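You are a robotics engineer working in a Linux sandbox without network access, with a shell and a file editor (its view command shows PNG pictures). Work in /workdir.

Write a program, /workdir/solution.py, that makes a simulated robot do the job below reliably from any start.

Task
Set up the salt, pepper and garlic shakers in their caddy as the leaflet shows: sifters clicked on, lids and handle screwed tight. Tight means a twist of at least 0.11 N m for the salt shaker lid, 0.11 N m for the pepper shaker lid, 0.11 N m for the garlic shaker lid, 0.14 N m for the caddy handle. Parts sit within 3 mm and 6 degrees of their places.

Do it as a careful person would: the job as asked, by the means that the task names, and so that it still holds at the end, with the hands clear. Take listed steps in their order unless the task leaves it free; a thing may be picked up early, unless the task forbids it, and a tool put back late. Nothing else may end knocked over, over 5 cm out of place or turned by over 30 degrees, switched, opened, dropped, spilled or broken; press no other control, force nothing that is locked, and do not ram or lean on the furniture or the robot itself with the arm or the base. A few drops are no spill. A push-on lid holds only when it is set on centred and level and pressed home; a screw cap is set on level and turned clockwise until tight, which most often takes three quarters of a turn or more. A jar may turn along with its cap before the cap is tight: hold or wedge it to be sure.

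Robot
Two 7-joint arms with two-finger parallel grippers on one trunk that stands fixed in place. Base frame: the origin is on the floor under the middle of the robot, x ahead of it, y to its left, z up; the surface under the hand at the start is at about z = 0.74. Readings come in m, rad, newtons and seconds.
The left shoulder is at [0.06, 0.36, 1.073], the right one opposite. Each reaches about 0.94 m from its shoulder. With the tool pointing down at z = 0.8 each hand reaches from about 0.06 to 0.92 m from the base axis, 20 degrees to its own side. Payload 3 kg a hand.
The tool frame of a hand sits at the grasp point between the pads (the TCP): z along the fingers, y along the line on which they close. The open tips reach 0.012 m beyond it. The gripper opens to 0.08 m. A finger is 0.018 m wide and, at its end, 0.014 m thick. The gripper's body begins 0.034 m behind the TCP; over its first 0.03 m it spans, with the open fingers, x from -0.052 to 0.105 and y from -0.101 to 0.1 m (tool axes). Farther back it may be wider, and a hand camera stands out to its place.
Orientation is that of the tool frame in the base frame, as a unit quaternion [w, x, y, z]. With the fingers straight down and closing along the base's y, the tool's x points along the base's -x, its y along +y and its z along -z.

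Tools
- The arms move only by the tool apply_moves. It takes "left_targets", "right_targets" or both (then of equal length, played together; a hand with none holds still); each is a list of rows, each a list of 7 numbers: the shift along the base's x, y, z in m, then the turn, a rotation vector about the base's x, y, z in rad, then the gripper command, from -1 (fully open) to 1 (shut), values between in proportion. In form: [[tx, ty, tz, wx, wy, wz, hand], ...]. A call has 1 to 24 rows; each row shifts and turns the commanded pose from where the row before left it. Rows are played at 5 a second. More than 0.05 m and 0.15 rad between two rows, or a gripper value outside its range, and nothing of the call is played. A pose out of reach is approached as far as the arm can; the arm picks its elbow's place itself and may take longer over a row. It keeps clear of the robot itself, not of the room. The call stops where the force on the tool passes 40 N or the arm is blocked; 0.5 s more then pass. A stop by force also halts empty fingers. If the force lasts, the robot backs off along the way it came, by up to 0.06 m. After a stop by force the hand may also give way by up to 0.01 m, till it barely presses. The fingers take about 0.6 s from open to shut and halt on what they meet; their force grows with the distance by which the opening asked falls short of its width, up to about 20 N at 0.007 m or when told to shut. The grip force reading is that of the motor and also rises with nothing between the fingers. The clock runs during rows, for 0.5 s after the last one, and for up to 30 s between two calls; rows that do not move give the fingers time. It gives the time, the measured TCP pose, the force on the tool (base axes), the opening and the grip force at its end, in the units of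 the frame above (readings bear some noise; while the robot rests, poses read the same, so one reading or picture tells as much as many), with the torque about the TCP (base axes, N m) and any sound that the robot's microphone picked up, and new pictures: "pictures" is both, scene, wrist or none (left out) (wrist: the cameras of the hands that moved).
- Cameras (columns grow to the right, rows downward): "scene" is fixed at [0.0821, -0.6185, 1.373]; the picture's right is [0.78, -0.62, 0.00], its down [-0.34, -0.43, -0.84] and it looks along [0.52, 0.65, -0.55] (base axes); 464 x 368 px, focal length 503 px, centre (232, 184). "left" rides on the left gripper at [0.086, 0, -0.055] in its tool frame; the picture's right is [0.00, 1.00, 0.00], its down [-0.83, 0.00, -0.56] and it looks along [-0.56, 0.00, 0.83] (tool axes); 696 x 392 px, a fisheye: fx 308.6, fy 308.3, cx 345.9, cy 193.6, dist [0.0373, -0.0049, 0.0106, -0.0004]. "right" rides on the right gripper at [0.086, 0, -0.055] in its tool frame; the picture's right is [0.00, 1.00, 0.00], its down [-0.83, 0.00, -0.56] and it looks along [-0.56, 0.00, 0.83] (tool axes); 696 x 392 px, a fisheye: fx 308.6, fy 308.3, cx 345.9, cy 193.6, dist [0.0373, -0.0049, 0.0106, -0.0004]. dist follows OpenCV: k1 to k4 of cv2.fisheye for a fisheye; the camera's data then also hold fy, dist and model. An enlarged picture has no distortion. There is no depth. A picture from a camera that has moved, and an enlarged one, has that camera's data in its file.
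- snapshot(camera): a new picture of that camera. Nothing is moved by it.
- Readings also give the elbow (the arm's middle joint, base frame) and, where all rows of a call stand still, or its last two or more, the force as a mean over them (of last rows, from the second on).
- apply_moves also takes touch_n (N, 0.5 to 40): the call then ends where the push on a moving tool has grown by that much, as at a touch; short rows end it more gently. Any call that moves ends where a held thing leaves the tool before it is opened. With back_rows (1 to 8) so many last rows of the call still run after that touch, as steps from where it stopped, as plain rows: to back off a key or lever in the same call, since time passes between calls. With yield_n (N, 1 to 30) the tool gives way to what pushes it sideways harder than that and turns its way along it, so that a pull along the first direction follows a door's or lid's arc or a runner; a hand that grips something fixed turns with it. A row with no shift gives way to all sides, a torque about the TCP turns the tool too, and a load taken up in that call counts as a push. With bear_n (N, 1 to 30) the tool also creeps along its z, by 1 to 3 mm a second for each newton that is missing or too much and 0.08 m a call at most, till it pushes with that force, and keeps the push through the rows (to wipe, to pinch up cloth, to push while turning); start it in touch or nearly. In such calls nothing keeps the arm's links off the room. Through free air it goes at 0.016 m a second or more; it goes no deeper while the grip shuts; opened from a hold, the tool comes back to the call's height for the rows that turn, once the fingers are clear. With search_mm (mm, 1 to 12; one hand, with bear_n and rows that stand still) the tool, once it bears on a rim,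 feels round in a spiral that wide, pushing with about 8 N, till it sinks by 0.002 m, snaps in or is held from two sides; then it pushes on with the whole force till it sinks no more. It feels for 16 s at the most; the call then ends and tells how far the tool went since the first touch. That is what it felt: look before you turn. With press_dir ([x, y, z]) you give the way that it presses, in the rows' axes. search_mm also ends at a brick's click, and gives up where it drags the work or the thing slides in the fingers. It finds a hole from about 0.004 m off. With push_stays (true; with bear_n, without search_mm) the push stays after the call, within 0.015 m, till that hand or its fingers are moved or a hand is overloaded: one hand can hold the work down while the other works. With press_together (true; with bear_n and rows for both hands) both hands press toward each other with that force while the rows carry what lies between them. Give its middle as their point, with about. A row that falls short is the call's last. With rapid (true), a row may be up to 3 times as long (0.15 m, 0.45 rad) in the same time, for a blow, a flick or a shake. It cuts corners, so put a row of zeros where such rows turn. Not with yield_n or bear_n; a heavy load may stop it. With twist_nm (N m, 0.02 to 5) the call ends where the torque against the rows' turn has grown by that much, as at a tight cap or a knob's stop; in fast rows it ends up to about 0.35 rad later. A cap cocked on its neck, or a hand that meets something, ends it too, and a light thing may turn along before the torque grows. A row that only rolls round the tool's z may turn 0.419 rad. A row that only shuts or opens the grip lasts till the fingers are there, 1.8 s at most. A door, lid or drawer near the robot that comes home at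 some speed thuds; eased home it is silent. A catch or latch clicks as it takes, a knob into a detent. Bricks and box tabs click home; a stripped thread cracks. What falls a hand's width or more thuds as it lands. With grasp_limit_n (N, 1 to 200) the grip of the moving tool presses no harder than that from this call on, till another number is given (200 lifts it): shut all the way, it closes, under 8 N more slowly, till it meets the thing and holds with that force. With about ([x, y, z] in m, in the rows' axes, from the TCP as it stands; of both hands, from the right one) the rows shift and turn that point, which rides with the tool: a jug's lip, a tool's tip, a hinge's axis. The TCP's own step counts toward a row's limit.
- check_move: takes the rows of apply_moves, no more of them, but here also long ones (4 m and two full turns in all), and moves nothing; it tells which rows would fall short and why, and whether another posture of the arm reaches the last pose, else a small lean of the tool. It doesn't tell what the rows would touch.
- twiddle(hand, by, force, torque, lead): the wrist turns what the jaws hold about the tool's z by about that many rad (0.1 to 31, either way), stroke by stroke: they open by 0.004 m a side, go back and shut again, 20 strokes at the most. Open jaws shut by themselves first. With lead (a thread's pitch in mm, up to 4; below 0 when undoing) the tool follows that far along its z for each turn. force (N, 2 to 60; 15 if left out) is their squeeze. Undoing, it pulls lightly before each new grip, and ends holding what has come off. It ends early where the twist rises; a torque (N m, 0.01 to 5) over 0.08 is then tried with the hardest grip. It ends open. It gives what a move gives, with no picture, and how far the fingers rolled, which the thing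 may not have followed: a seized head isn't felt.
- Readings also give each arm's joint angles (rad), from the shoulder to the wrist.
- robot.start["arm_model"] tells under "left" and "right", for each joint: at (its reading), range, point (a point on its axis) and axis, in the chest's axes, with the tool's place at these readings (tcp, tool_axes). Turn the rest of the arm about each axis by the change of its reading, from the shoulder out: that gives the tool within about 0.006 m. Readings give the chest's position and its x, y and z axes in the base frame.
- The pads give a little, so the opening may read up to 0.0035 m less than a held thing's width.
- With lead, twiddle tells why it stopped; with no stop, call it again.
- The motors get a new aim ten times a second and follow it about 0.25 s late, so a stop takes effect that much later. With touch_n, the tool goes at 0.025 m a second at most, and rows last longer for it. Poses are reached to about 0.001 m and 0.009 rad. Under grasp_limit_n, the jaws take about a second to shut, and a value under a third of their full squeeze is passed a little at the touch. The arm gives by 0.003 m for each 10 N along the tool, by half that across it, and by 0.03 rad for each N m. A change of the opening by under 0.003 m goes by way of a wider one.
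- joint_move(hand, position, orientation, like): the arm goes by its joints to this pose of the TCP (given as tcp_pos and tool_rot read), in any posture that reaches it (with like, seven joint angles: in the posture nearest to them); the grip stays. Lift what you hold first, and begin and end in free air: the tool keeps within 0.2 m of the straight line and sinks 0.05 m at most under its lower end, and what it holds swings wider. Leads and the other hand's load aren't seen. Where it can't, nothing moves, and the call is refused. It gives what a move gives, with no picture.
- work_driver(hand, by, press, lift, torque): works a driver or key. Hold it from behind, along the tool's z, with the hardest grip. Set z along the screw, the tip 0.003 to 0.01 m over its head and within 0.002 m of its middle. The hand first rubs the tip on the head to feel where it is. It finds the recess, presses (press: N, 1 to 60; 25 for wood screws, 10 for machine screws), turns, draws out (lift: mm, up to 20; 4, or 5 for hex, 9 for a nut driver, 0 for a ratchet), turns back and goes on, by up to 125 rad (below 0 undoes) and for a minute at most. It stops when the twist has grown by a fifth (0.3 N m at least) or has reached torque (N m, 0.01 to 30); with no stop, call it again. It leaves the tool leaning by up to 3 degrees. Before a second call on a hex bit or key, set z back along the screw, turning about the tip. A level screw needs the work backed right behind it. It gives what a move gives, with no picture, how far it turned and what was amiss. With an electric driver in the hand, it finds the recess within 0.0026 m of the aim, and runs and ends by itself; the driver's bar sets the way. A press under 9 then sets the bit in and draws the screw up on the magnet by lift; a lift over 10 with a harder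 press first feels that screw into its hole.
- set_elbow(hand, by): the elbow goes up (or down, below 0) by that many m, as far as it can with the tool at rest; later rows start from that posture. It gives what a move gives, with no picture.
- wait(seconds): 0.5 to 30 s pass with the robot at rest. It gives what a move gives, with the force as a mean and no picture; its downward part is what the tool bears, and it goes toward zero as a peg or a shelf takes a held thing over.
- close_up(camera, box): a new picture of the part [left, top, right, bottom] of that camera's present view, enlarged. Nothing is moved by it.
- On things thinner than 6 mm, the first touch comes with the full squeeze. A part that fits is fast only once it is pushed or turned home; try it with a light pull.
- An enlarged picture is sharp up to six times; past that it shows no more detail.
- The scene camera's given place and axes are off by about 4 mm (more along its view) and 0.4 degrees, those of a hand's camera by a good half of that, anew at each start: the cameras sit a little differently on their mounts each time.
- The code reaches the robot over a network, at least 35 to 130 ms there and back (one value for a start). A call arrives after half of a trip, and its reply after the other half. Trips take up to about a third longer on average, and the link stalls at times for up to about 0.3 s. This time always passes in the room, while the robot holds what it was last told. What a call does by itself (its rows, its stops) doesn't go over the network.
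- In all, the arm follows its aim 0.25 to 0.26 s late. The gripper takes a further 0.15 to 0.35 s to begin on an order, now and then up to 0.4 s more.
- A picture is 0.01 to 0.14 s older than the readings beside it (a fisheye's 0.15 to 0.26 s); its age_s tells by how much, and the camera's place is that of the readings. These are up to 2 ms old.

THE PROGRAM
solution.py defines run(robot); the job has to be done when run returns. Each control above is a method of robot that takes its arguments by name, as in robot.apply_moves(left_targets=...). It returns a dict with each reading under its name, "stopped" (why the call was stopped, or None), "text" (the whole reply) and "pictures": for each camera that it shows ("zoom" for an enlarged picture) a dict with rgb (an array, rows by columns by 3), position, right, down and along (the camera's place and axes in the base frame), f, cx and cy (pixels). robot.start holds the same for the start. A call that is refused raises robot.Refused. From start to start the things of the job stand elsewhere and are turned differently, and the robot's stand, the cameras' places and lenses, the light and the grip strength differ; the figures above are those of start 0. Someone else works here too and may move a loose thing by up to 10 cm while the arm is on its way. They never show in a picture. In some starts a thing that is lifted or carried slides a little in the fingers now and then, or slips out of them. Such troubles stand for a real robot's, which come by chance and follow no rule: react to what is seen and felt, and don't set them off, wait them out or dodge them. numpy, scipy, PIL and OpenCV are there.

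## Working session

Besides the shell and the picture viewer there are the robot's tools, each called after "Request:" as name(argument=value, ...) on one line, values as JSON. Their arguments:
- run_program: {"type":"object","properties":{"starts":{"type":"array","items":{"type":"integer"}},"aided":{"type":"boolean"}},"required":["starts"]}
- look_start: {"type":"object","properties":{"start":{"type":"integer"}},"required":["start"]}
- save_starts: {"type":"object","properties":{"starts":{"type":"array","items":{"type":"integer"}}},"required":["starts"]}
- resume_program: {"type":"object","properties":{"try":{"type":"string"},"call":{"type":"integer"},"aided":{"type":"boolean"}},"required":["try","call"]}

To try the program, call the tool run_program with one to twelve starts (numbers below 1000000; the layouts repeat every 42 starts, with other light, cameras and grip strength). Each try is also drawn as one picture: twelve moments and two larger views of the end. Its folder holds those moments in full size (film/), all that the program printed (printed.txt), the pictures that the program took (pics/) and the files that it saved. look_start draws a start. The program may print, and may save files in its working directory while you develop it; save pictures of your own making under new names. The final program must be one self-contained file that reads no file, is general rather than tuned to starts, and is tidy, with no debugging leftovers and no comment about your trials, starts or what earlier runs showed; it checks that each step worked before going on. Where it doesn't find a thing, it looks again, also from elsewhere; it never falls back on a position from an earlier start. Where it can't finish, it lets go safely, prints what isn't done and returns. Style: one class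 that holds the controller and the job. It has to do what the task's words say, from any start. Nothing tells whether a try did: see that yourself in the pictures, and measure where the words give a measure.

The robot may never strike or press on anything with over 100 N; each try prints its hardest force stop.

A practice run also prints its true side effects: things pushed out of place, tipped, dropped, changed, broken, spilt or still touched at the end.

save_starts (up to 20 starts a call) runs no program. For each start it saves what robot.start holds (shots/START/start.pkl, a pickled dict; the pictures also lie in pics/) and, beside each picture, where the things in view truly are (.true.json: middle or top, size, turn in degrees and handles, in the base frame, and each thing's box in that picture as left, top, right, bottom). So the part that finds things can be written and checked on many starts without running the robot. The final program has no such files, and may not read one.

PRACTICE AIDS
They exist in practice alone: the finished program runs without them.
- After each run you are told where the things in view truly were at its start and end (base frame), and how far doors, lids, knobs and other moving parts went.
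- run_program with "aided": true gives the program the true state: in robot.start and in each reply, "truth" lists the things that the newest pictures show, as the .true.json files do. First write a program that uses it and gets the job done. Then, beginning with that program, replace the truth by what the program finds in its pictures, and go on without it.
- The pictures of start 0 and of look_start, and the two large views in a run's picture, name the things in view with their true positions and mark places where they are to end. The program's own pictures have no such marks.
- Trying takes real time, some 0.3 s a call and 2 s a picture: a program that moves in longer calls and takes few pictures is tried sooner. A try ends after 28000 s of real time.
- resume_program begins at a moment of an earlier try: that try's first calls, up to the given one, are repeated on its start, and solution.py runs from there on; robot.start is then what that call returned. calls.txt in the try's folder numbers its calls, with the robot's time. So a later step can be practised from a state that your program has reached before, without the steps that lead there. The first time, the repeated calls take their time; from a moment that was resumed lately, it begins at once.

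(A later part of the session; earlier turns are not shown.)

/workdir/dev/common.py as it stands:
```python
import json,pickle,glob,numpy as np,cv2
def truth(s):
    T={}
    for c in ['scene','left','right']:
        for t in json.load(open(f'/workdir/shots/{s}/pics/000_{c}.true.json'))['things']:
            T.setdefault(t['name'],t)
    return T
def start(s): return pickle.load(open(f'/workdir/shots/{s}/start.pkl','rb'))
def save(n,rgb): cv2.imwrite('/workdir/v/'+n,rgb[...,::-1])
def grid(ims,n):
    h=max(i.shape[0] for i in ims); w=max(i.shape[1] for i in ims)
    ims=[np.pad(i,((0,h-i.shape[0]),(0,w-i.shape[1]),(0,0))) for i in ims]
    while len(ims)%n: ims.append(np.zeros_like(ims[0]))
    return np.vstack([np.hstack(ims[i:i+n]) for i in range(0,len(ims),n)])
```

```bash
cd /workdir/runs; cat $(ls -d *start24)/printed.txt; grep -E "wall|real" $(ls -d *start66)/printed.txt
```

```text
wall 1797950588.6637955
[3.5] over: p [0.4707, 0.0804, 0.8803] F [-0.2, 0.0, -0.8] M [-0.03, 0.0, 0.05] open 0.08 0.1 | None [] [('salt shaker', [0.473, 0.08, 0.786], 48.0, 0)]
[4.2] zero: p [0.4709, 0.0806, 0.8804] F [0.1, 0.2, -0.3] M [0.0, -0.03, 0.01] open 0.08 0.0 | None [] []
[0.001, 0.358, 0.934, 0.001]
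[5.0] zero: p [0.4709, 0.0806, 0.8804] F [0.4, 0.2, -0.3] M [-0.02, 0.0, 0.01] open 0.08 0.0 | None [] []
[0.001, 0.358, 0.934, 0.001]
[5.7] dx 0.0005: p [0.4721, 0.0806, 0.8805] F [0.5, 0.1, 0.2] M [0.0, -0.01, -0.01] open 0.08 0.1 | None [] []
[6.4] dx 0.0005: p [0.4732, 0.0809, 0.8792] F [-0.8, -0.1, 1.7] M [-0.01, -0.02, -0.04] open 0.08 0.1 | None [] []
[7.2] dx -0.001: p [0.4719, 0.0802, 0.8803] F [-0.4, -0.2, 0.0] M [-0.03, -0.04, 0.0] open 0.08 0.1 | None [] []
[7.9] dx 0.002: p [0.4741, 0.0801, 0.88] F [0.3, 0.7, -0.4] M [0.03, 0.0, 0.01] open 0.08 0.0 | None [] []
[9.3] down: p [0.4744, 0.0785, 0.805] F [0.3, 0.1, -0.6] M [0.01, 0.02, 0.01] open 0.08 0.0 | None [] [('salt shaker', [0.473, 0.08, 0.786], 48.0, 0)]
[11.1] shut: p [0.4742, 0.0789, 0.8049] F [-0.1, -0.2, 0.0] M [-0.03, -0.02, 0.0] open 0.0457 43.9 | None [] [('salt shaker', [0.472, 0.08, 0.786], 48.0, 0)]
[12.0] lift: p [0.4741, 0.0803, 0.8721] F [-0.8, 0.2, -3.0] M [0.0, 0.01, -0.05] open 0.0457 43.9 | None [] [('salt shaker', [0.473, 0.082, 0.853], 48.0, 0)]
[14.0] over pocket: p [0.6197, 0.0966, 0.8697] F [1.5, 0.0, -1.4] M [0.0, -0.03, 0.01] open 0.0457 44.0 | None [] [('salt shaker', [0.62, 0.099, 0.851], 0.0, 0)]
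[14.8] near: p [0.6189, 0.0967, 0.8504] F [0.2, -0.3, -1.0] M [0.0, 0.01, 0.02] open 0.0457 44.2 | None [] [('salt shaker', [0.619, 0.099, 0.832], 0.0, 0)]
stopped stopped in row 9 (left hand): the force on the tool changed by as much as was asked; the commanded pose now lies on the row's line, as far along as the tool got
[17.1] in: p [0.6199, 0.096, 0.8158] F [0.8, -2.8, 0.6] M [-0.08, -0.03, 0.07] open 0.0457 43.8 | stopped in row 9 (left hand): the force on the tool changed by as much as was asked; the commanded pose now lies on the row's line, as far along as the tool got ["stopped in row 9 (left hand): the force on the tool changed by as much as was asked; the commanded pose now lies on the row's line, as far along as the tool got"] [('salt shaker', [0.62, 0.098, 0.797], 0.0, 0)]
[18.3] open: p [0.6195, 0.0986, 0.8153] F [-0.7, 0.3, 0.1] M [-0.02, -0.03, -0.02] open 0.0598 0.0 | None [] [('salt shaker', [0.62, 0.098, 0.797], -1.0, 0)]
[19.5] up: p [0.6191, 0.0978, 0.9028] F [0.3, 0.1, 0.7] M [-0.06, 0.0, -0.03] open 0.0598 0.0 | None [] [('salt shaker', [0.62, 0.098, 0.797], -1.0, 0)]
stopped stopped in row 9 (right hand): the force on the tool changed by as much as was asked; the commanded pose now lies on the row's line, as far along as the tool got
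[30.0] table touch: p [0.505, -0.0409, 0.7525] F [0.4, 0.2, -0.5] M [0.03, -0.04, -0.01] open 0.0601 0.1 | stopped in row 9 (right hand): the force on the tool changed by as much as was asked; the commanded pose now lies on the row's line, as far along as the tool got ["stopped in row 9 (right hand): the force on the tool changed by as much as was asked; the commanded pose now lies on the row's line, as far along as the tool got"] [('salt sifter', [0.505, -0.04, 0.745], 101.0, 0)]
[30.7] back: p [0.5045, -0.0408, 0.7544] F [0.2, -0.9, 0.3] M [0.01, 0.02, -0.02] open 0.0601 0.0 | None [] []
[32.6] shut: p [0.5045, -0.0407, 0.7545] F [-0.1, -0.2, 0.4] M [-0.04, -0.02, 0.0] open 0.0336 43.8 | None [] [('salt sifter', [0.505, -0.041, 0.745], 101.0, 0)]
[36.1] over: p [0.6201, 0.0977, 0.8587] F [-0.1, -0.8, -0.9] M [0.02, -0.01, 0.01] open 0.0336 43.5 | None [] [('salt sifter', [0.62, 0.098, 0.85], 101.0, 0), ('salt shaker', [0.62, 0.098, 0.797], -1.0, 0)]
stopped stopped in row 7 (right hand): the force on the tool changed by as much as was asked; the commanded pose now lies on the row's line, as far along as the tool got
[38.1] touch: p [0.6192, 0.099, 0.8497] F [2.3, -2.3, -0.9] M [-0.09, -0.11, -0.02] open 0.0336 44.2 | stopped in row 7 (right hand): the force on the tool changed by as much as was asked; the commanded pose now lies on the row's line, as far along as the tool got ['heard: snap', "stopped in row 7 (right hand): the force on the tool changed by as much as was asked; the commanded pose now lies on the row's line, as far along as the tool got"] [('salt sifter', [0.619, 0.099, 0.841], 101.0, 0), ('salt shaker', [0.62, 0.099, 0.797], 0.0, 1)]
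[39.2] press: p [0.6191, 0.099, 0.8497] F [1.2, -3.0, 3.9] M [-0.1, 0.01, 0.04] open 0.0336 43.7 | None [] [('salt sifter', [0.619, 0.099, 0.841], 100.0, 1), ('salt shaker', [0.62, 0.099, 0.797], 0.0, 1)]
[40.4] press: p [0.6195, 0.0988, 0.8495] F [0.5, -3.4, 7.7] M [-0.04, 0.06, 0.0] open 0.0336 43.7 | None [] [('salt sifter', [0.62, 0.099, 0.84], 101.0, 0), ('salt shaker', [0.62, 0.098, 0.797], 0.0, 0)]
[41.5] press: p [0.6196, 0.0986, 0.8494] F [0.3, -3.6, 10.3] M [-0.06, 0.07, 0.02] open 0.0336 44.0 | None [] [('salt sifter', [0.62, 0.099, 0.84], 100.0, 0), ('salt shaker', [0.62, 0.098, 0.797], 0.0, 0)]
[42.6] press: p [0.6199, 0.099, 0.8496] F [-2.9, -7.8, 15.3] M [-0.18, 0.09, 0.01] open 0.0342 43.7 | None [] [('salt sifter', [0.62, 0.099, 0.84], 100.0, 0), ('salt shaker', [0.62, 0.099, 0.797], 0.0, 0)]
[43.8] press: p [0.6199, 0.099, 0.8496] F [-1.4, -7.6, 17.8] M [-0.18, 0.14, 0.06] open 0.0342 43.5 | None [] [('salt sifter', [0.62, 0.099, 0.84], 100.0, 0), ('salt shaker', [0.62, 0.099, 0.797], 0.0, 0)]
[45.5] open: p [0.6206, 0.0994, 0.8495] F [0.6, 0.9, -0.2] M [0.01, -0.01, 0.02] open 0.0597 0.1 | None [] [('salt sifter', [0.62, 0.098, 0.84], 101.0, 0)]
[46.5] up: p [0.617, 0.0963, 0.8802] F [0.1, 0.3, -0.5] M [0.04, 0.02, -0.03] open 0.0597 0.1 | None [] [('salt sifter', [0.62, 0.098, 0.84], 101.0, 0), ('salt shaker', [0.62, 0.098, 0.797], 0.0, 0)]
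[55.0] shut: p [0.6229, -0.2824, 0.7671] F [-0.4, 0.9, -0.6] M [-0.03, -0.01, 0.02] open 0.0415 43.4 | None [] [('salt shaker lid', [0.623, -0.282, 0.763], 1.0, 1)]
[59.6] over: p [0.6199, 0.0988, 0.8672] F [-0.2, 0.4, 0.6] M [-0.03, -0.01, 0.02] open 0.0415 43.8 | None [] [('salt shaker lid', [0.619, 0.099, 0.862], 1.0, 0), ('salt shaker', [0.62, 0.098, 0.797], 0.0, 0)]
stopped stopped in row 10 (right hand): the force on the tool changed by as much as was asked; the commanded pose now lies on the row's line, as far along as the tool got
[62.2] touch: p [0.6211, 0.0979, 0.8452] F [0.4, 0.8, 1.0] M [0.03, 0.04, -0.03] open 0.0415 43.6 | stopped in row 10 (right hand): the force on the tool changed by as much as was asked; the commanded pose now lies on the row's line, as far along as the tool got ["stopped in row 10 (right hand): the force on the tool changed by as much as was asked; the commanded pose now lies on the row's line, as far along as the tool got"] [('salt shaker lid', [0.621, 0.098, 0.841], 1.0, 0), ('salt shaker', [0.621, 0.098, 0.797], 0.0, 0)]
[114.0] twiddle: p [0.621, 0.0972, 0.8412] F [-0.7, 0.2, -0.3] M [0.01, -0.02, 0.01] open 0.0643 0.0 | the twist at the wrist rose to the torque asked for ['fingers rolled: 9.198', 'strokes: 5', 'stopped: the twist at the wrist rose to the torque asked for'] [('salt shaker lid', [0.621, 0.097, 0.836], -176.0, 0), ('salt shaker', [0.621, 0.097, 0.797], 1.0, 0)]
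[0.0, -0.431, 0.903, 0.002]
[115.5] up: p [0.6206, 0.0981, 0.8999] F [-0.5, 0.1, 0.2] M [-0.02, 0.01, 0.02] open 0.0603 0.0 | None [] [('salt shaker lid', [0.621, 0.097, 0.836], -176.0, 0), ('salt shaker', [0.621, 0.097, 0.797], 1.0, 0)]
[122.6] shut: p [0.7599, -0.224, 0.8586] F [-0.2, 0.2, 0.5] M [-0.03, -0.03, 0.0] open 0.0291 43.9 | None [] [('caddy handle', [0.759, -0.224, 0.811], 25.0, 0)]
[126.5] over: p [0.6787, 0.0249, 0.903] F [0.2, 0.9, -1.5] M [0.02, 0.02, 0.02] open 0.0291 44.0 | None [] [('caddy handle', [0.678, 0.025, 0.855], 25.0, 0)]
stopped stopped in row 10 (right hand): the force on the tool changed by as much as was asked; the commanded pose now lies on the row's line, as far along as the tool got
[129.0] touch: p [0.6818, 0.0255, 0.8832] F [0.5, 0.2, -0.1] M [-0.01, -0.04, 0.01] open 0.0291 43.6 | stopped in row 10 (right hand): the force on the tool changed by as much as was asked; the commanded pose now lies on the row's line, as far along as the tool got ["stopped in row 10 (right hand): the force on the tool changed by as much as was asked; the commanded pose now lies on the row's line, as far along as the tool got"] [('caddy handle', [0.681, 0.025, 0.835], 25.0, 0)]
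[195.2] twiddle: p [0.681, 0.0251, 0.8808] F [0.8, -0.2, 0.4] M [-0.02, 0.01, 0.0] open 0.0454 0.1 | None ['fingers rolled: 17.104', 'strokes: 6'] [('caddy handle', [0.681, 0.025, 0.832], 125.0, 0), ('iron caddy', [0.63, 0.025, 0.762], -90.0, 0)]
[0.001, 0.653, 0.758, -0.006]
[221.9] twiddle: p [0.6805, 0.0247, 0.8803] F [-0.7, -0.5, -0.5] M [0.03, 0.04, -0.01] open 0.0454 0.2 | the twist at the wrist rose to the torque asked for ['fingers rolled: 1.536', 'strokes: 3', 'stopped: the twist at the wrist rose to the torque asked for'] [('caddy handle', [0.681, 0.025, 0.832], 27.0, 0), ('iron caddy', [0.63, 0.025, 0.762], -90.0, 0)]
[-0.003, -0.433, 0.901, 0.0]
[222.8] up: p [0.6784, 0.0264, 0.9388] F [-0.1, 0.9, -0.8] M [0.0, 0.0, 0.03] open 0.0604 0.0 | None [] [('caddy handle', [0.681, 0.025, 0.832], 27.0, 0), ('iron caddy', [0.63, 0.025, 0.762], -90.0, 0)]
real 257.08365201950073 1797950845.7474492
wall 1797950588.6834161
real 437.61845231056213 1797951026.3018703
```

```bash
cd /workdir
cd runs; grep -v "^stopped" 007_start66/printed.txt | sed -e "s/stopped in row[^']*got//g" | cut -c1-260 | sed -n '13,40p'; cd ../dev; python3 -c "
from common import *
ims=[]
for s in (24,66):
    L=pickle.load(open(f'../runs/007_start{s}/log.pkl','rb'))
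    ims+=[cv2.putText(cv2.resize(l[2]['rgb'],(330,330),interpolation=cv2.INTER_AREA),l[0],(5,20),0,0.6,(255,255,0),2) for l in L]
save('a.png',grid(ims,6))
"
```

```text
[12.9] lift: p [0.4699, 0.077, 0.8685] F [-0.2, -0.2, -0.9] M [-0.02, 0.05, 0.03] open 0.0457 23.9 | None [] [('salt shaker', [0.471, 0.076, 0.848], 48.0, 1)]
[14.8] over pocket: p [0.6219, 0.0978, 0.8712] F [-0.3, 0.3, -1.4] M [0.06, -0.01, 0.02] open 0.0457 23.8 | None [] [('salt shaker', [0.622, 0.096, 0.851], 0.0, 1)]
[15.7] near: p [0.6214, 0.0945, 0.8498] F [0.1, -0.5, -1.2] M [0.01, -0.02, -0.01] open 0.0457 24.2 | None [] [('salt shaker', [0.621, 0.093, 0.83], 0.0, 1)]
[18.0] in: p [0.6204, 0.0975, 0.8175] F [3.1, 1.7, -0.8] M [0.11, -0.11, -0.08] open 0.0457 24.3 | stopped in row 8 (left hand): the force on the tool changed by as much as was asked; the commanded pose now lies on the row's line, as far along as the tool got 
[19.5] open: p [0.6197, 0.097, 0.8174] F [0.5, -0.2, 0.3] M [0.04, 0.01, -0.01] open 0.0597 0.0 | None [] [('salt shaker', [0.62, 0.096, 0.797], 0.0, 0)]
[20.7] up: p [0.6181, 0.0986, 0.8969] F [1.1, 0.4, -1.3] M [0.02, 0.06, 0.0] open 0.0597 0.0 | None [] [('salt shaker', [0.62, 0.096, 0.797], 0.0, 0)]
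[31.7] table touch: p [0.5052, -0.0393, 0.7523] F [-0.4, 0.0, 0.5] M [0.0, -0.01, -0.02] open 0.06 0.0 | stopped in row 8 (right hand): the force on the tool changed by as much as was asked; the commanded pose now lies on the row's line, as far along as the to
[32.5] back: p [0.5052, -0.0395, 0.7545] F [-0.9, 0.5, -0.1] M [0.03, 0.0, -0.02] open 0.06 0.1 | None [] []
[34.5] shut: p [0.5056, -0.0391, 0.7546] F [-0.1, -0.1, 0.0] M [-0.02, 0.0, 0.0] open 0.0342 24.0 | None [] [('salt sifter', [0.505, -0.039, 0.745], 101.0, 0)]
[38.2] over: p [0.6206, 0.0994, 0.8596] F [0.5, -0.5, 0.5] M [0.02, -0.01, -0.04] open 0.0339 23.3 | None [] [('salt sifter', [0.62, 0.099, 0.85], 97.0, 0), ('salt shaker', [0.62, 0.096, 0.797], 0.0, 0)]
[40.0] touch: p [0.6212, 0.0975, 0.8563] F [0.0, -0.2, 0.5] M [0.02, 0.02, -0.02] open 0.0339 23.6 | stopped in row 5 (right hand): the force on the tool changed by as much as was asked; the commanded pose now lies on the row's line, as far along as the tool g
[41.2] press: p [0.6205, 0.0981, 0.854] F [0.4, 0.0, 0.6] M [0.02, 0.03, 0.03] open 0.0339 23.7 | None [] [('salt sifter', [0.62, 0.098, 0.845], 97.0, 0), ('salt shaker', [0.62, 0.098, 0.797], 0.0, 0)]
[42.4] press: p [0.6208, 0.0981, 0.852] F [1.2, 0.0, 1.0] M [-0.04, 0.02, -0.01] open 0.0339 23.3 | None [] [('salt sifter', [0.62, 0.098, 0.843], 97.0, 0), ('salt shaker', [0.62, 0.098, 0.797], 0.0, 0)]
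[43.7] press: p [0.6216, 0.0988, 0.8511] F [-0.3, -0.3, 1.2] M [-0.02, 0.01, -0.01] open 0.0339 23.6 | None [] [('salt sifter', [0.621, 0.099, 0.842], 97.0, 0), ('salt shaker', [0.62, 0.098, 0.797], 0.0, 0)]
[44.9] press: p [0.621, 0.0982, 0.8498] F [0.7, -0.1, 3.8] M [0.0, 0.01, -0.03] open 0.0339 23.7 | None ['heard: snap'] [('salt sifter', [0.62, 0.098, 0.84], 97.0, 0), ('salt shaker', [0.62, 0.098, 0.797], 0.0, 0)]
[46.1] press: p [0.6211, 0.0983, 0.8498] F [-0.4, -1.2, 5.8] M [0.0, 0.05, -0.01] open 0.0339 23.4 | None [] [('salt sifter', [0.62, 0.098, 0.84], 97.0, 0), ('salt shaker', [0.62, 0.098, 0.797], 0.0, 0)]
[48.0] open: p [0.6211, 0.0982, 0.8498] F [0.6, 0.4, 0.6] M [-0.02, 0.03, -0.02] open 0.06 0.0 | None [] [('salt sifter', [0.62, 0.098, 0.84], 97.0, 0)]
[49.0] up: p [0.6192, 0.0966, 0.8877] F [0.6, 0.3, 0.2] M [-0.04, 0.02, 0.04] open 0.06 0.1 | None [] [('salt sifter', [0.62, 0.098, 0.84], 97.0, 0), ('salt shaker', [0.62, 0.098, 0.797], 0.0, 0)]
[57.7] shut: p [0.6244, -0.2793, 0.7674] F [-0.5, -0.1, 0.1] M [-0.01, 0.05, 0.03] open 0.0418 24.1 | None [] [('salt shaker lid', [0.623, -0.279, 0.763], 1.0, 1)]
[62.7] over: p [0.6206, 0.0967, 0.8686] F [-0.5, 0.3, 0.7] M [-0.02, 0.03, -0.04] open 0.0418 23.7 | None [] [('salt shaker lid', [0.619, 0.096, 0.864], 1.0, 1), ('salt shaker', [0.62, 0.098, 0.797], 0.0, 0)]
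[64.4] touch: p [0.6212, 0.0959, 0.8637] F [-0.2, 0.1, 0.3] M [-0.01, -0.02, 0.02] open 0.0418 24.0 | stopped in row 4 (right hand): the force on the tool changed by as much as was asked; the commanded pose now lies on the row's line, as far along as the tool 
[131.5] twiddle: p [0.6206, 0.0971, 0.8627] F [-0.1, 0.5, 0.0] M [0.02, -0.01, 0.04] open 0.0642 0.1 | None ['fingers rolled: 14.992', 'strokes: 6'] [('salt shaker lid', [0.626, 0.101, 0.851], -93.0, 26), ('salt shaker', [0.621, 0.097, 0.797], -3.0, 0)]
[-0.003, -0.342, 0.94, 0.002]
[200.3] twiddle: p [0.6212, 0.097, 0.8634] F [-0.2, 0.3, -0.3] M [0.02, -0.02, 0.0] open 0.0641 0.0 | None ['fingers rolled: 14.992', 'strokes: 7'] [('salt shaker lid', [0.62, 0.092, 0.851], 127.0, 25), ('salt shaker', [0.621, 0.097, 0.797], -2.0, 0)]
[-0.008, -0.646, 0.763, 0.002]
[258.2] twiddle: p [0.6211, 0.0977, 0.8644] F [0.4, 0.4, -0.1] M [0.0, -0.03, -0.01] open 0.0641 0.0 | None ['fingers rolled: 14.992', 'strokes: 6'] [('salt shaker lid', [0.618, 0.102, 0.851], -11.0, 25), ('salt shaker', [0.621, 0.097, 0.797], -2.0, 0)]
[-0.005, 0.493, 0.87, -0.007]
[259.7] up: p [0.6214, 0.0965, 0.9226] F [0.4, 0.0, 0.0] M [0.0, 0.0, 0.0] open 0.06 0.1 | None [] [('salt shaker lid', [0.618, 0.102, 0.851], -11.0, 25), ('salt shaker', [0.621, 0.097, 0.797], -2.0, 0)]
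```

View /workdir/v/a.png

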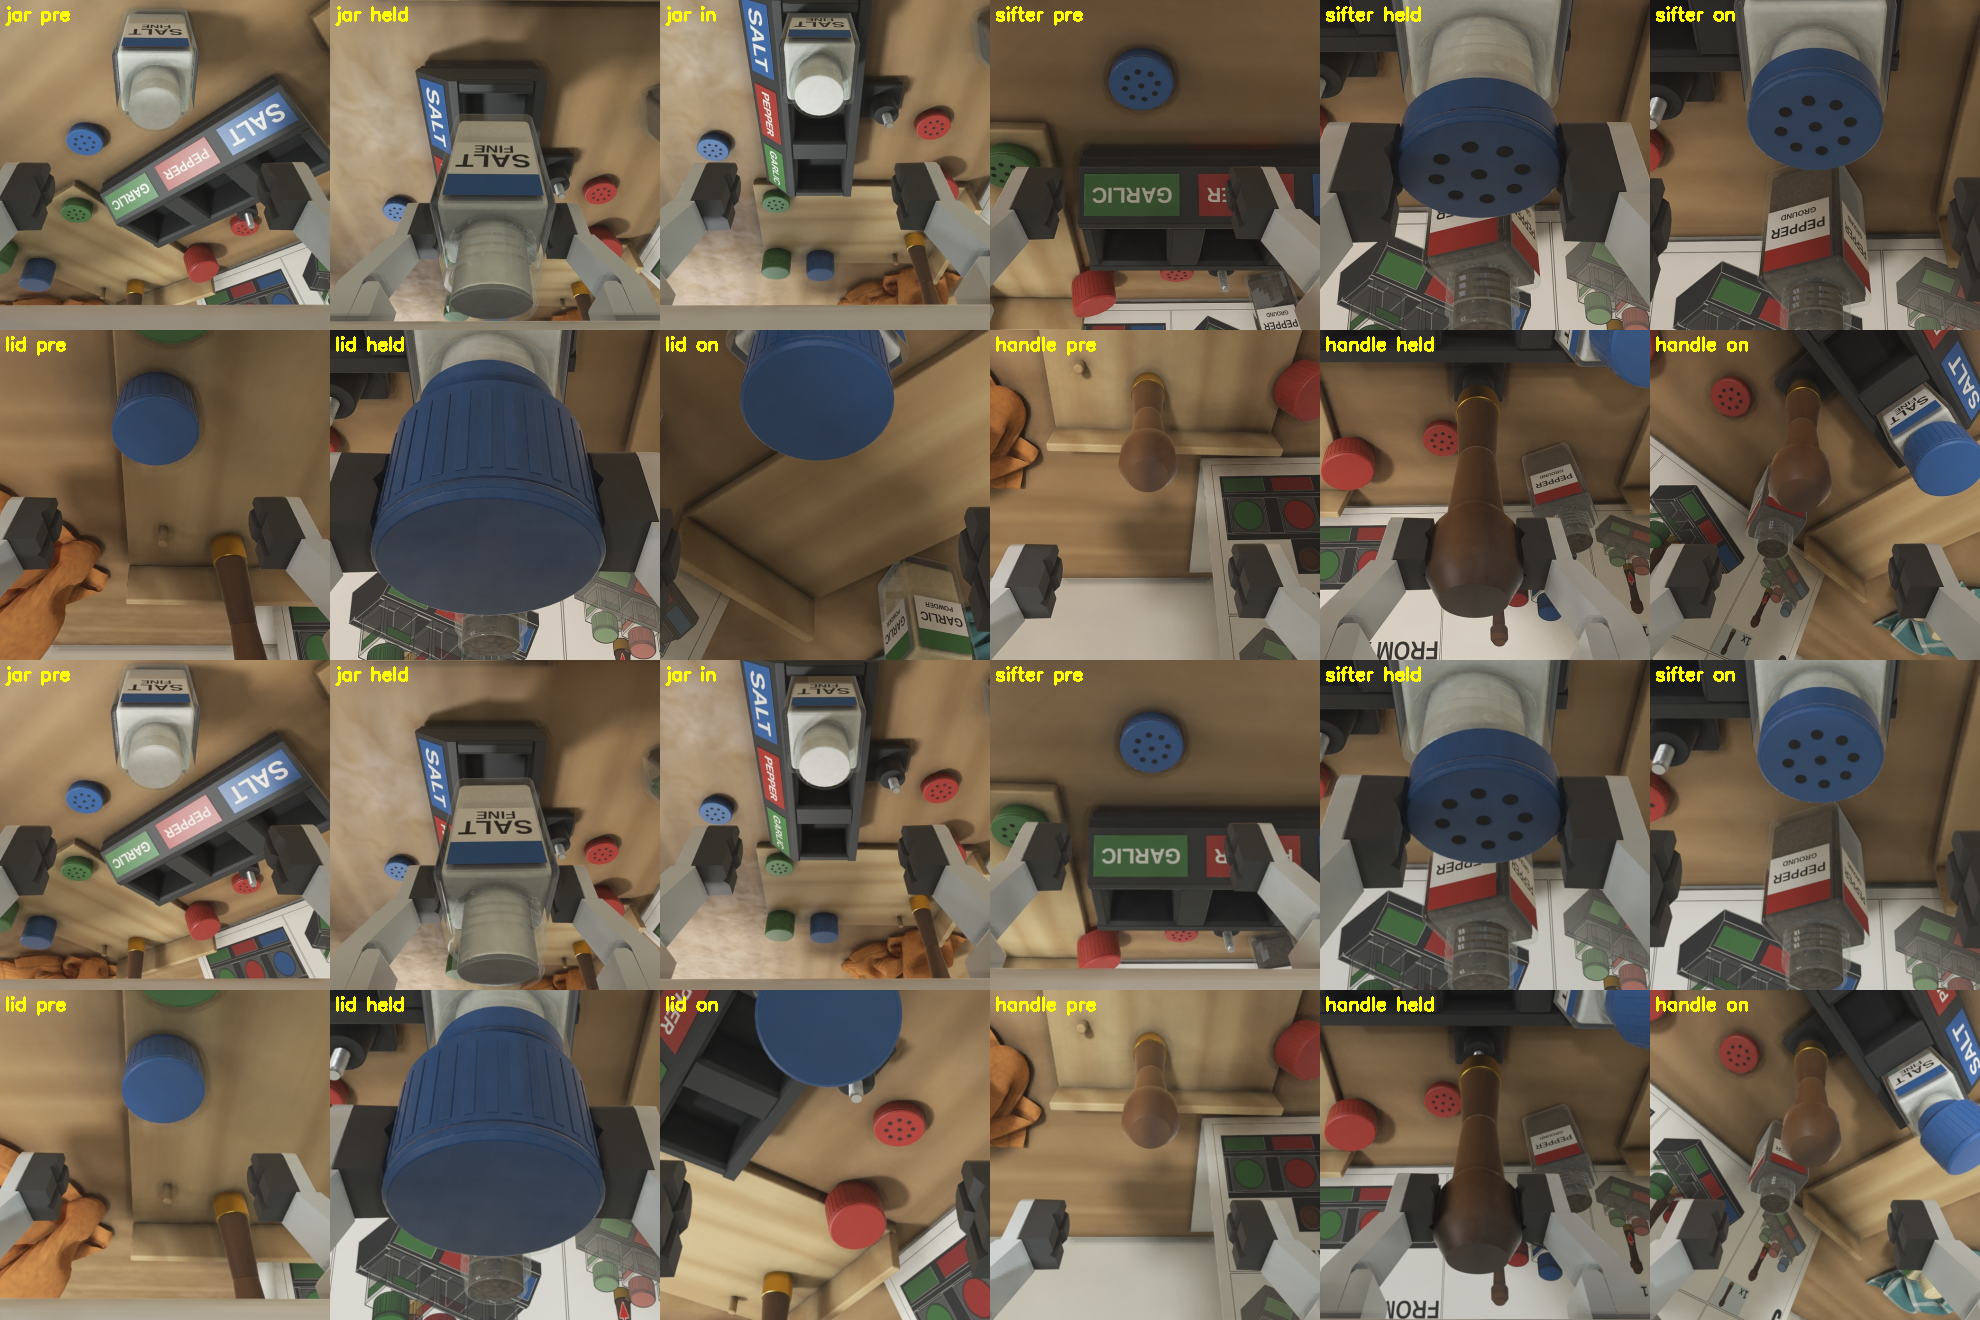

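```bash
cd /workdir/dev
python3 -c "
from common import *
def Rz(a): c,s=np.cos(a),np.sin(a); return np.array([[c,-s],[s,c]])
def d(p,z,h):
    S=np.array([0.06,0.36*h]); r=np.linalg.norm(p-S)-0.088; return np.hypot(r,z+0.207-1.073)
for s in range(42):
    T=truth(s); c=T['iron caddy']; R=Rz(np.radians(c['yaw'])); C=np.array(c['centre'][:2])
    pts=[(C+R@[x,y],z) for x,y,z in [(-.072,-.01,.845),(0,-.01,.845),(.072,-.01,.845),(0,.05,.89)]]
    o=[(d(p,z,1),d(p,z,-1)) for p,z in pts]
    far=[]
    for n,t in T.items():
        if any(k in n for k in('shaker','sifter','handle')) and 'board' not in n:
            p=np.array(t['centre'][:2]); z=t['centre'][2]+(0.05 if 'handle' in n else 0.01)
            m=min(d(p,z,1),d(p,z,-1))
            if m>0.705: far.append(f'{n}:{m:.3f}')
    print(s,' '.join(f'{a:.3f}/{b:.3f}'+('*' if min(a,b)>0.705 else ' ') for a,b in o),far)
"
```

```text
0 0.554/0.605  0.592/0.565  0.635/0.531  0.642/0.617  []
1 0.530/0.647  0.561/0.602  0.598/0.562  0.614/0.651  []
2 0.545/0.623  0.582/0.583  0.624/0.548  0.633/0.635  ['garlic shaker lid:0.717']
3 0.528/0.657  0.558/0.611  0.594/0.571  0.611/0.660  []
4 0.524/0.533  0.580/0.596  0.638/0.660  0.545/0.625  ['salt sifter:0.728', 'salt shaker lid:0.763']
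5 0.518/0.584  0.585/0.636  0.653/0.690  0.568/0.678  []
6 0.648/0.562  0.609/0.598  0.576/0.639  0.558/0.548  []
7 0.531/0.635  0.565/0.592  0.605/0.554  0.617/0.642  []
8 0.559/0.706  0.586/0.662  0.619/0.622  0.641/0.711  ['garlic sifter:0.742', 'caddy handle:0.717']
9 0.583/0.589  0.619/0.548  0.661/0.514  0.670/0.600  ['salt sifter:0.765']
10 0.569/0.652  0.504/0.596  0.441/0.544  0.534/0.559  []
11 0.540/0.675  0.491/0.606  0.449/0.538  0.539/0.590  ['salt shaker:0.725', 'salt shaker lid:0.741', 'pepper shaker lid:0.801']
12 0.512/0.668  0.541/0.621  0.576/0.580  0.595/0.670  []
13 0.512/0.668  0.541/0.621  0.576/0.580  0.595/0.670  []
14 0.491/0.706  0.508/0.652  0.533/0.602  0.566/0.695  ['garlic shaker lid:0.709']
15 0.552/0.623  0.487/0.571  0.423/0.522  0.516/0.530  []
16 0.604/0.570  0.583/0.623  0.570/0.679  0.525/0.586  ['salt sifter:0.716', 'salt shaker lid:0.802', 'pepper sifter:0.786', 'pepper shaker lid:0.716']
17 0.577/0.681  0.608/0.639  0.645/0.603  0.662/0.691  ['pepper shaker:0.751', 'garlic shaker lid:0.751', 'caddy handle:0.710']
18 0.486/0.709  0.509/0.659  0.539/0.612  0.565/0.704  ['pepper sifter:0.751']
19 0.601/0.733  0.533/0.678  0.466/0.625  0.556/0.639  ['garlic sifter:0.733']
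20 0.544/0.617  0.577/0.573  0.616/0.534  0.629/0.623  ['salt sifter:0.745']
21 0.446/0.487  0.496/0.549  0.550/0.613  0.456/0.580  []
22 0.558/0.719  0.579/0.671  0.607/0.626  0.636/0.717  ['garlic sifter:0.756']
23 0.601/0.660  0.572/0.702  0.551/0.749  0.517/0.656  []
24 0.531/0.635  0.565/0.592  0.605/0.554  0.617/0.642  []
25 0.531/0.635  0.565/0.592  0.605/0.554  0.617/0.642  ['salt sifter:0.705', 'pepper shaker lid:0.730']
26 0.588/0.602  0.620/0.559  0.658/0.520  0.673/0.609  ['pepper sifter:0.727', 'garlic shaker lid:0.729']
27 0.494/0.569  0.555/0.626  0.619/0.687  0.529/0.662  ['garlic shaker:0.733']
28 0.562/0.576  0.626/0.635  0.691/0.696  0.602/0.670  ['salt sifter:0.753', 'salt shaker lid:0.798', 'garlic shaker lid:0.714']
29 0.554/0.605  0.592/0.565  0.635/0.531  0.642/0.617  []
30 0.496/0.702  0.520/0.653  0.551/0.608  0.576/0.700  []
31 0.541/0.632  0.476/0.579  0.413/0.529  0.505/0.539  []
32 0.637/0.751  0.571/0.690  0.507/0.632  0.599/0.659  ['salt sifter:0.706', 'pepper sifter:0.734']
33 0.643/0.688  0.676/0.652  0.715/0.623  0.729/0.707* ['pepper shaker:0.717', 'garlic shaker lid:0.802']
34 0.627/0.633  0.686/0.700  0.747/0.767* 0.654/0.724  []
35 0.649/0.628  0.711/0.692  0.775/0.757* 0.684/0.720  ['pepper sifter:0.728', 'garlic shaker lid:0.730', 'caddy handle:0.709']
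36 0.686/0.694  0.715/0.657  0.750/0.626  0.769/0.711* ['salt shaker:0.790', 'pepper shaker:0.720']
37 0.494/0.552  0.431/0.503  0.371/0.460  0.464/0.459  ['caddy handle:0.736']
38 0.559/0.706  0.586/0.662  0.619/0.622  0.641/0.711  ['pepper shaker:0.713', 'garlic sifter:0.736']
39 0.524/0.640  0.557/0.596  0.596/0.557  0.609/0.646  ['caddy handle:0.754']
40 0.622/0.619  0.662/0.586  0.706/0.559  0.711/0.641  []
41 0.699/0.616  0.669/0.654  0.644/0.697  0.614/0.606  ['salt shaker:0.738', 'pepper sifter:0.761']
```

```bash
cd /workdir
cat > dev/base1.py <<'E'
import numpy as np, pickle, cv2, time
from scipy.spatial.transform import Rotation as Rot
np.set_printoptions(precision=4,suppress=True,linewidth=200)
HANDS=('left','right'); SIDE={'left':1,'right':-1}
DOWN=np.diag([-1.,1,-1])
def Rz(a): return Rot.from_rotvec([0,0,a]).as_matrix()
def Rv(v): return Rot.from_rotvec(v).as_matrix()
def frame(R,p):
    T=np.eye(4); T[:3,:3]=R; T[:3,3]=p; return T
def wrap(a): return (a+np.pi)%(2*np.pi)-np.pi
def swing(a,b):
    c=np.cross(a,b); s=np.linalg.norm(c); return c/max(s,1e-12)*np.arctan2(s,a@b)
def G(w): return 1-2*w/0.08
CAMP=np.array([0.086,0,-0.055]); CAMZ=np.array([-0.5628,0,0.8267])
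def tool(p,yaw=0,lean=0): return frame(Rz(yaw)@DOWN@Rv([0,lean,0]),p)
def lookpose(target,dist,yaw,lean):
    R=Rz(yaw)@DOWN@Rv([0,lean,0]); return frame(R,np.array(target)-R@CAMZ*dist-R@CAMP)
def stretch(h,T):
    d=T[:3,3]-0.207*T[:3,2]-[0.06,0.36*SIDE[h],1.073]; a=d@T[:3,2]
    return np.hypot(np.sqrt(d@d-a*a)-0.088,a)
def azim(h,p): return np.arctan2(p[1]-0.36*SIDE[h],p[0]-0.06)
class B:
    def __init__(s,robot):
        s.r=robot; s.last=robot.start; s.grip={'left':-1,'right':-1}; s.log=[]; s.T={}; s.err=[]
        s.note(robot.start); s.aim={h:s.pose(h) for h in HANDS}; s.f=open('log.txt','w'); s.fish=dict(robot.start['pictures'])
    def p(s,*a): print(*a,file=s.f,flush=True)
    def note(s,r):
        if 'left_tcp_pos' in r: s.last=r
        for t in r.get('truth') or []: s.T[t['name']]=t
        return r
    def pose(s,h):
        q=s.last[h+'_tool_rot']; return frame(Rot.from_quat([q[1],q[2],q[3],q[0]]).as_matrix(),s.last[h+'_tcp_pos'])
    def split(s,h,T):
        v=swing(np.array([0,0,-1.]),T[:3,2]); Y=Rv(-v)@T[:3,:3]@DOWN
        mid=azim(h,T[:3,3])-0.6*SIDE[h]
        return np.r_[T[:3,3],v,mid+wrap(np.arctan2(Y[1,0],Y[0,0])-mid)]
    def path(s,h,A,Bp,step):
        a,b=s.split(h,A),s.split(h,Bp); d=b-a
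        n=int(max(1,np.ceil(np.linalg.norm(d[:3])/step),np.ceil(np.linalg.norm(d[3:])/0.13)))
        return [frame(Rv(x[3:6])@Rz(x[6])@DOWN,x[:3]) for x in a+d*np.arange(1,n+1)[:,None]/n]
    def rows(s,h,poses):
        out=[]; A=s.aim[h]
        for T in poses:
            out.append([*map(float,T[:3,3]-A[:3,3]),*map(float,Rot.from_matrix(T[:3,:3]@A[:3,:3].T).as_rotvec()),float(s.grip[h])]); A=T
        return out
    def go(s,h,*way,g=None,step=0.045,rest=0,**kw):
        if g is not None: s.grip[h]=g
        P=[]; A=s.aim[h]
        for W in way: P+=s.path(h,A,W,step); A=W
        P+=[A]*rest
        while P:
            part,P=P[:24],P[24:]
            r=s.note(s.r.apply_moves(**{h+'_targets':s.rows(h,part)},**kw))
            if r['stopped']: s.aim[h]=s.pose(h); return r
            s.aim[h]=part[-1]
        M=s.pose(h); s.err.append((h,s.aim[h],M,r[h+'_joint angles']))
        return r
    def both(s,L,R,**kw):
        P={h:s.path(h,s.aim[h],T,0.045) for h,T in zip(HANDS,(L,R))}; n=max(map(len,P.values()))+1
        P={h:p+[p[-1]]*(n-len(p)) for h,p in P.items()}
        for i in range(0,n,24):
            r=s.note(s.r.apply_moves(**{h+'_targets':s.rows(h,P[h][i:i+24]) for h in HANDS},**(kw if i+24>=n else {})))
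            for h in HANDS: s.aim[h]=P[h][i:i+24][-1]
        return r
    def up(s,h,z):
        T=s.aim[h].copy(); T[2,3]=z; return T
    def keep(s,tag,h,pic,r): s.log.append(dict(tag=tag,hand=h,pic=pic,tool=s.pose(h),opening=s.last[h+'_opening'],truth=r.get('truth')))
    def zoom(s,h,box,tag=''):
        r=s.note(s.r.close_up(camera=h,box=[int(b) for b in box])); s.keep(tag,h,r['pictures']['zoom'],r); return r['pictures']['zoom']
    def zoomat(s,h,c,rad,tag):
        T=s.pose(h); Y=T[:3,:3].T@(np.array(c)-T[:3,3])-CAMP; Y=np.array([Y[1],Y@[-0.8267,0,-0.5628],Y@CAMZ]); d=np.linalg.norm(Y)
        th=np.arccos(Y[2]/d); uv=Y[:2]/max(np.hypot(*Y[:2]),1e-9)*th*308.6+[346,194]; r=min(195,308.6*np.arctan(rad/d))
        uv=np.clip(uv,r,[696-r,392-r]); return s.zoom(h,[*(uv-r),*(uv+r)],tag)
    def show(s,h,tag,r,names=()):
        extra=[l[:70] for l in r['text'].split('\n') if not (l.startswith(('left_','right_','chest','time_s','stopped')) or 'joints allow' in l)]
        s.p(f"[{r['time_s']:.0f}] {tag}:",r[h+'_tcp_pos'],'F',r[h+'_force'],'M',r[h+'_ft_torque'],'w',r[h+'_opening'],'|',(r['stopped'] or '')[:60],*extra,*[f"{s.T[n]['centre']} y{s.T[n]['yaw']:.0f} t{s.T[n]['tilt']}" for n in names if n in s.T])
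    def save(s):
        for l in s.log:
            l['pic']=dict(l['pic'])
        pickle.dump((s.log,s.err,s.T),open('log.pkl','wb'))
E
cat dev/base1.py > solution.py; cat >> solution.py <<'E'
def run(robot):
    b=B(robot); T=b.T
    b.both(b.up('left',1.06),b.up('right',1.06))
    for L,R in [(tool([0.42,0.34,1.05],0,0.2),tool([0.42,-0.30,1.05],0,0.2)),
                (tool([0.62,0.36,1.04],-1.1,0.15),tool([0.62,-0.33,1.04],1.1,0.15)),
                (tool([0.62,0.20,1.03],0.5,0.3),tool([0.62,-0.17,1.03],-0.5,0.3))]:
        r=b.both(L,R,pictures='wrist')
        for h in HANDS: b.keep('survey',h,r['pictures'][h],r); b.p('survey',h,b.pose(h)[:3,3]-b.aim[h][:3,3],r[h+'_joint angles'],r['stopped'])
    park={h:tool([0.42,0.45*SIDE[h],1.05]) for h in HANDS}
    b.both(park['left'],park['right'])
    cad=np.array(T['iron caddy']['centre'])
    def view(h,c,dist,yaw,lean):
        while True:
            P=lookpose(c,dist,azim(h,c)+yaw,lean)
            if stretch(h,P)<0.70 and P[2,3]>0.92 and P[0,3]<0.76: return P
            if stretch(h,P)>=0.70 or P[0,3]>=0.76:
                S=np.array([0.06,0.36*SIDE[h],c[2]]); c=c+(S-c)/np.linalg.norm(S-c)*0.01
            else: dist+=0.01
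    for h in HANDS:
        for yaw,lean in [(-1.3,0.1),(0,0.4),(0,-0.1),(1.3,0.1)]:
            r=b.go(h,view(h,cad,0.28,yaw,lean),rest=1); b.zoomat(h,cad,0.13,'caddy')
        for n in sorted(T,key=lambda n:abs(T[n]['centre'][1])):
            if not any(k in n for k in('shaker','sifter','handle')) or 'board' in n: continue
            c=np.array(T[n]['centre'])
            if (h=='left')!=(c[1]>0.0): continue
            for yaw,lean in [(-0.4,0.1),(0.5,0)]:
                r=b.go(h,view(h,c,0.22,yaw,lean),rest=1); b.zoomat(h,c,0.08 if 'handle' in n or n.endswith('shaker') else 0.05,n)
        b.go(h,park[h])
    if abs(cad[1]-0.025)<0.002 and abs(cad[0]-0.63)<0.002:
        c=np.array([0.45,-0.15,1.1])
        b.go('left',frame(Rv([-0.97,0,0])@tool([0,0,0],-np.pi/2)[:3,:3],[0.45,0.13,1.02]))
        for yaw in (0,np.pi/2):
            b.go('right',tool(c,yaw),rest=1); b.zoom('left',[150,0,542,392],'gripper'); b.log[-1]['other']=b.pose('right')
        b.go('right',tool(c,np.pi/2),g=G(0.04),rest=4); b.zoomat('left',c,0.07,'gripper'); b.log[-1]['other']=b.pose('right')
    b.save()
E
```

```text
(no output)
```

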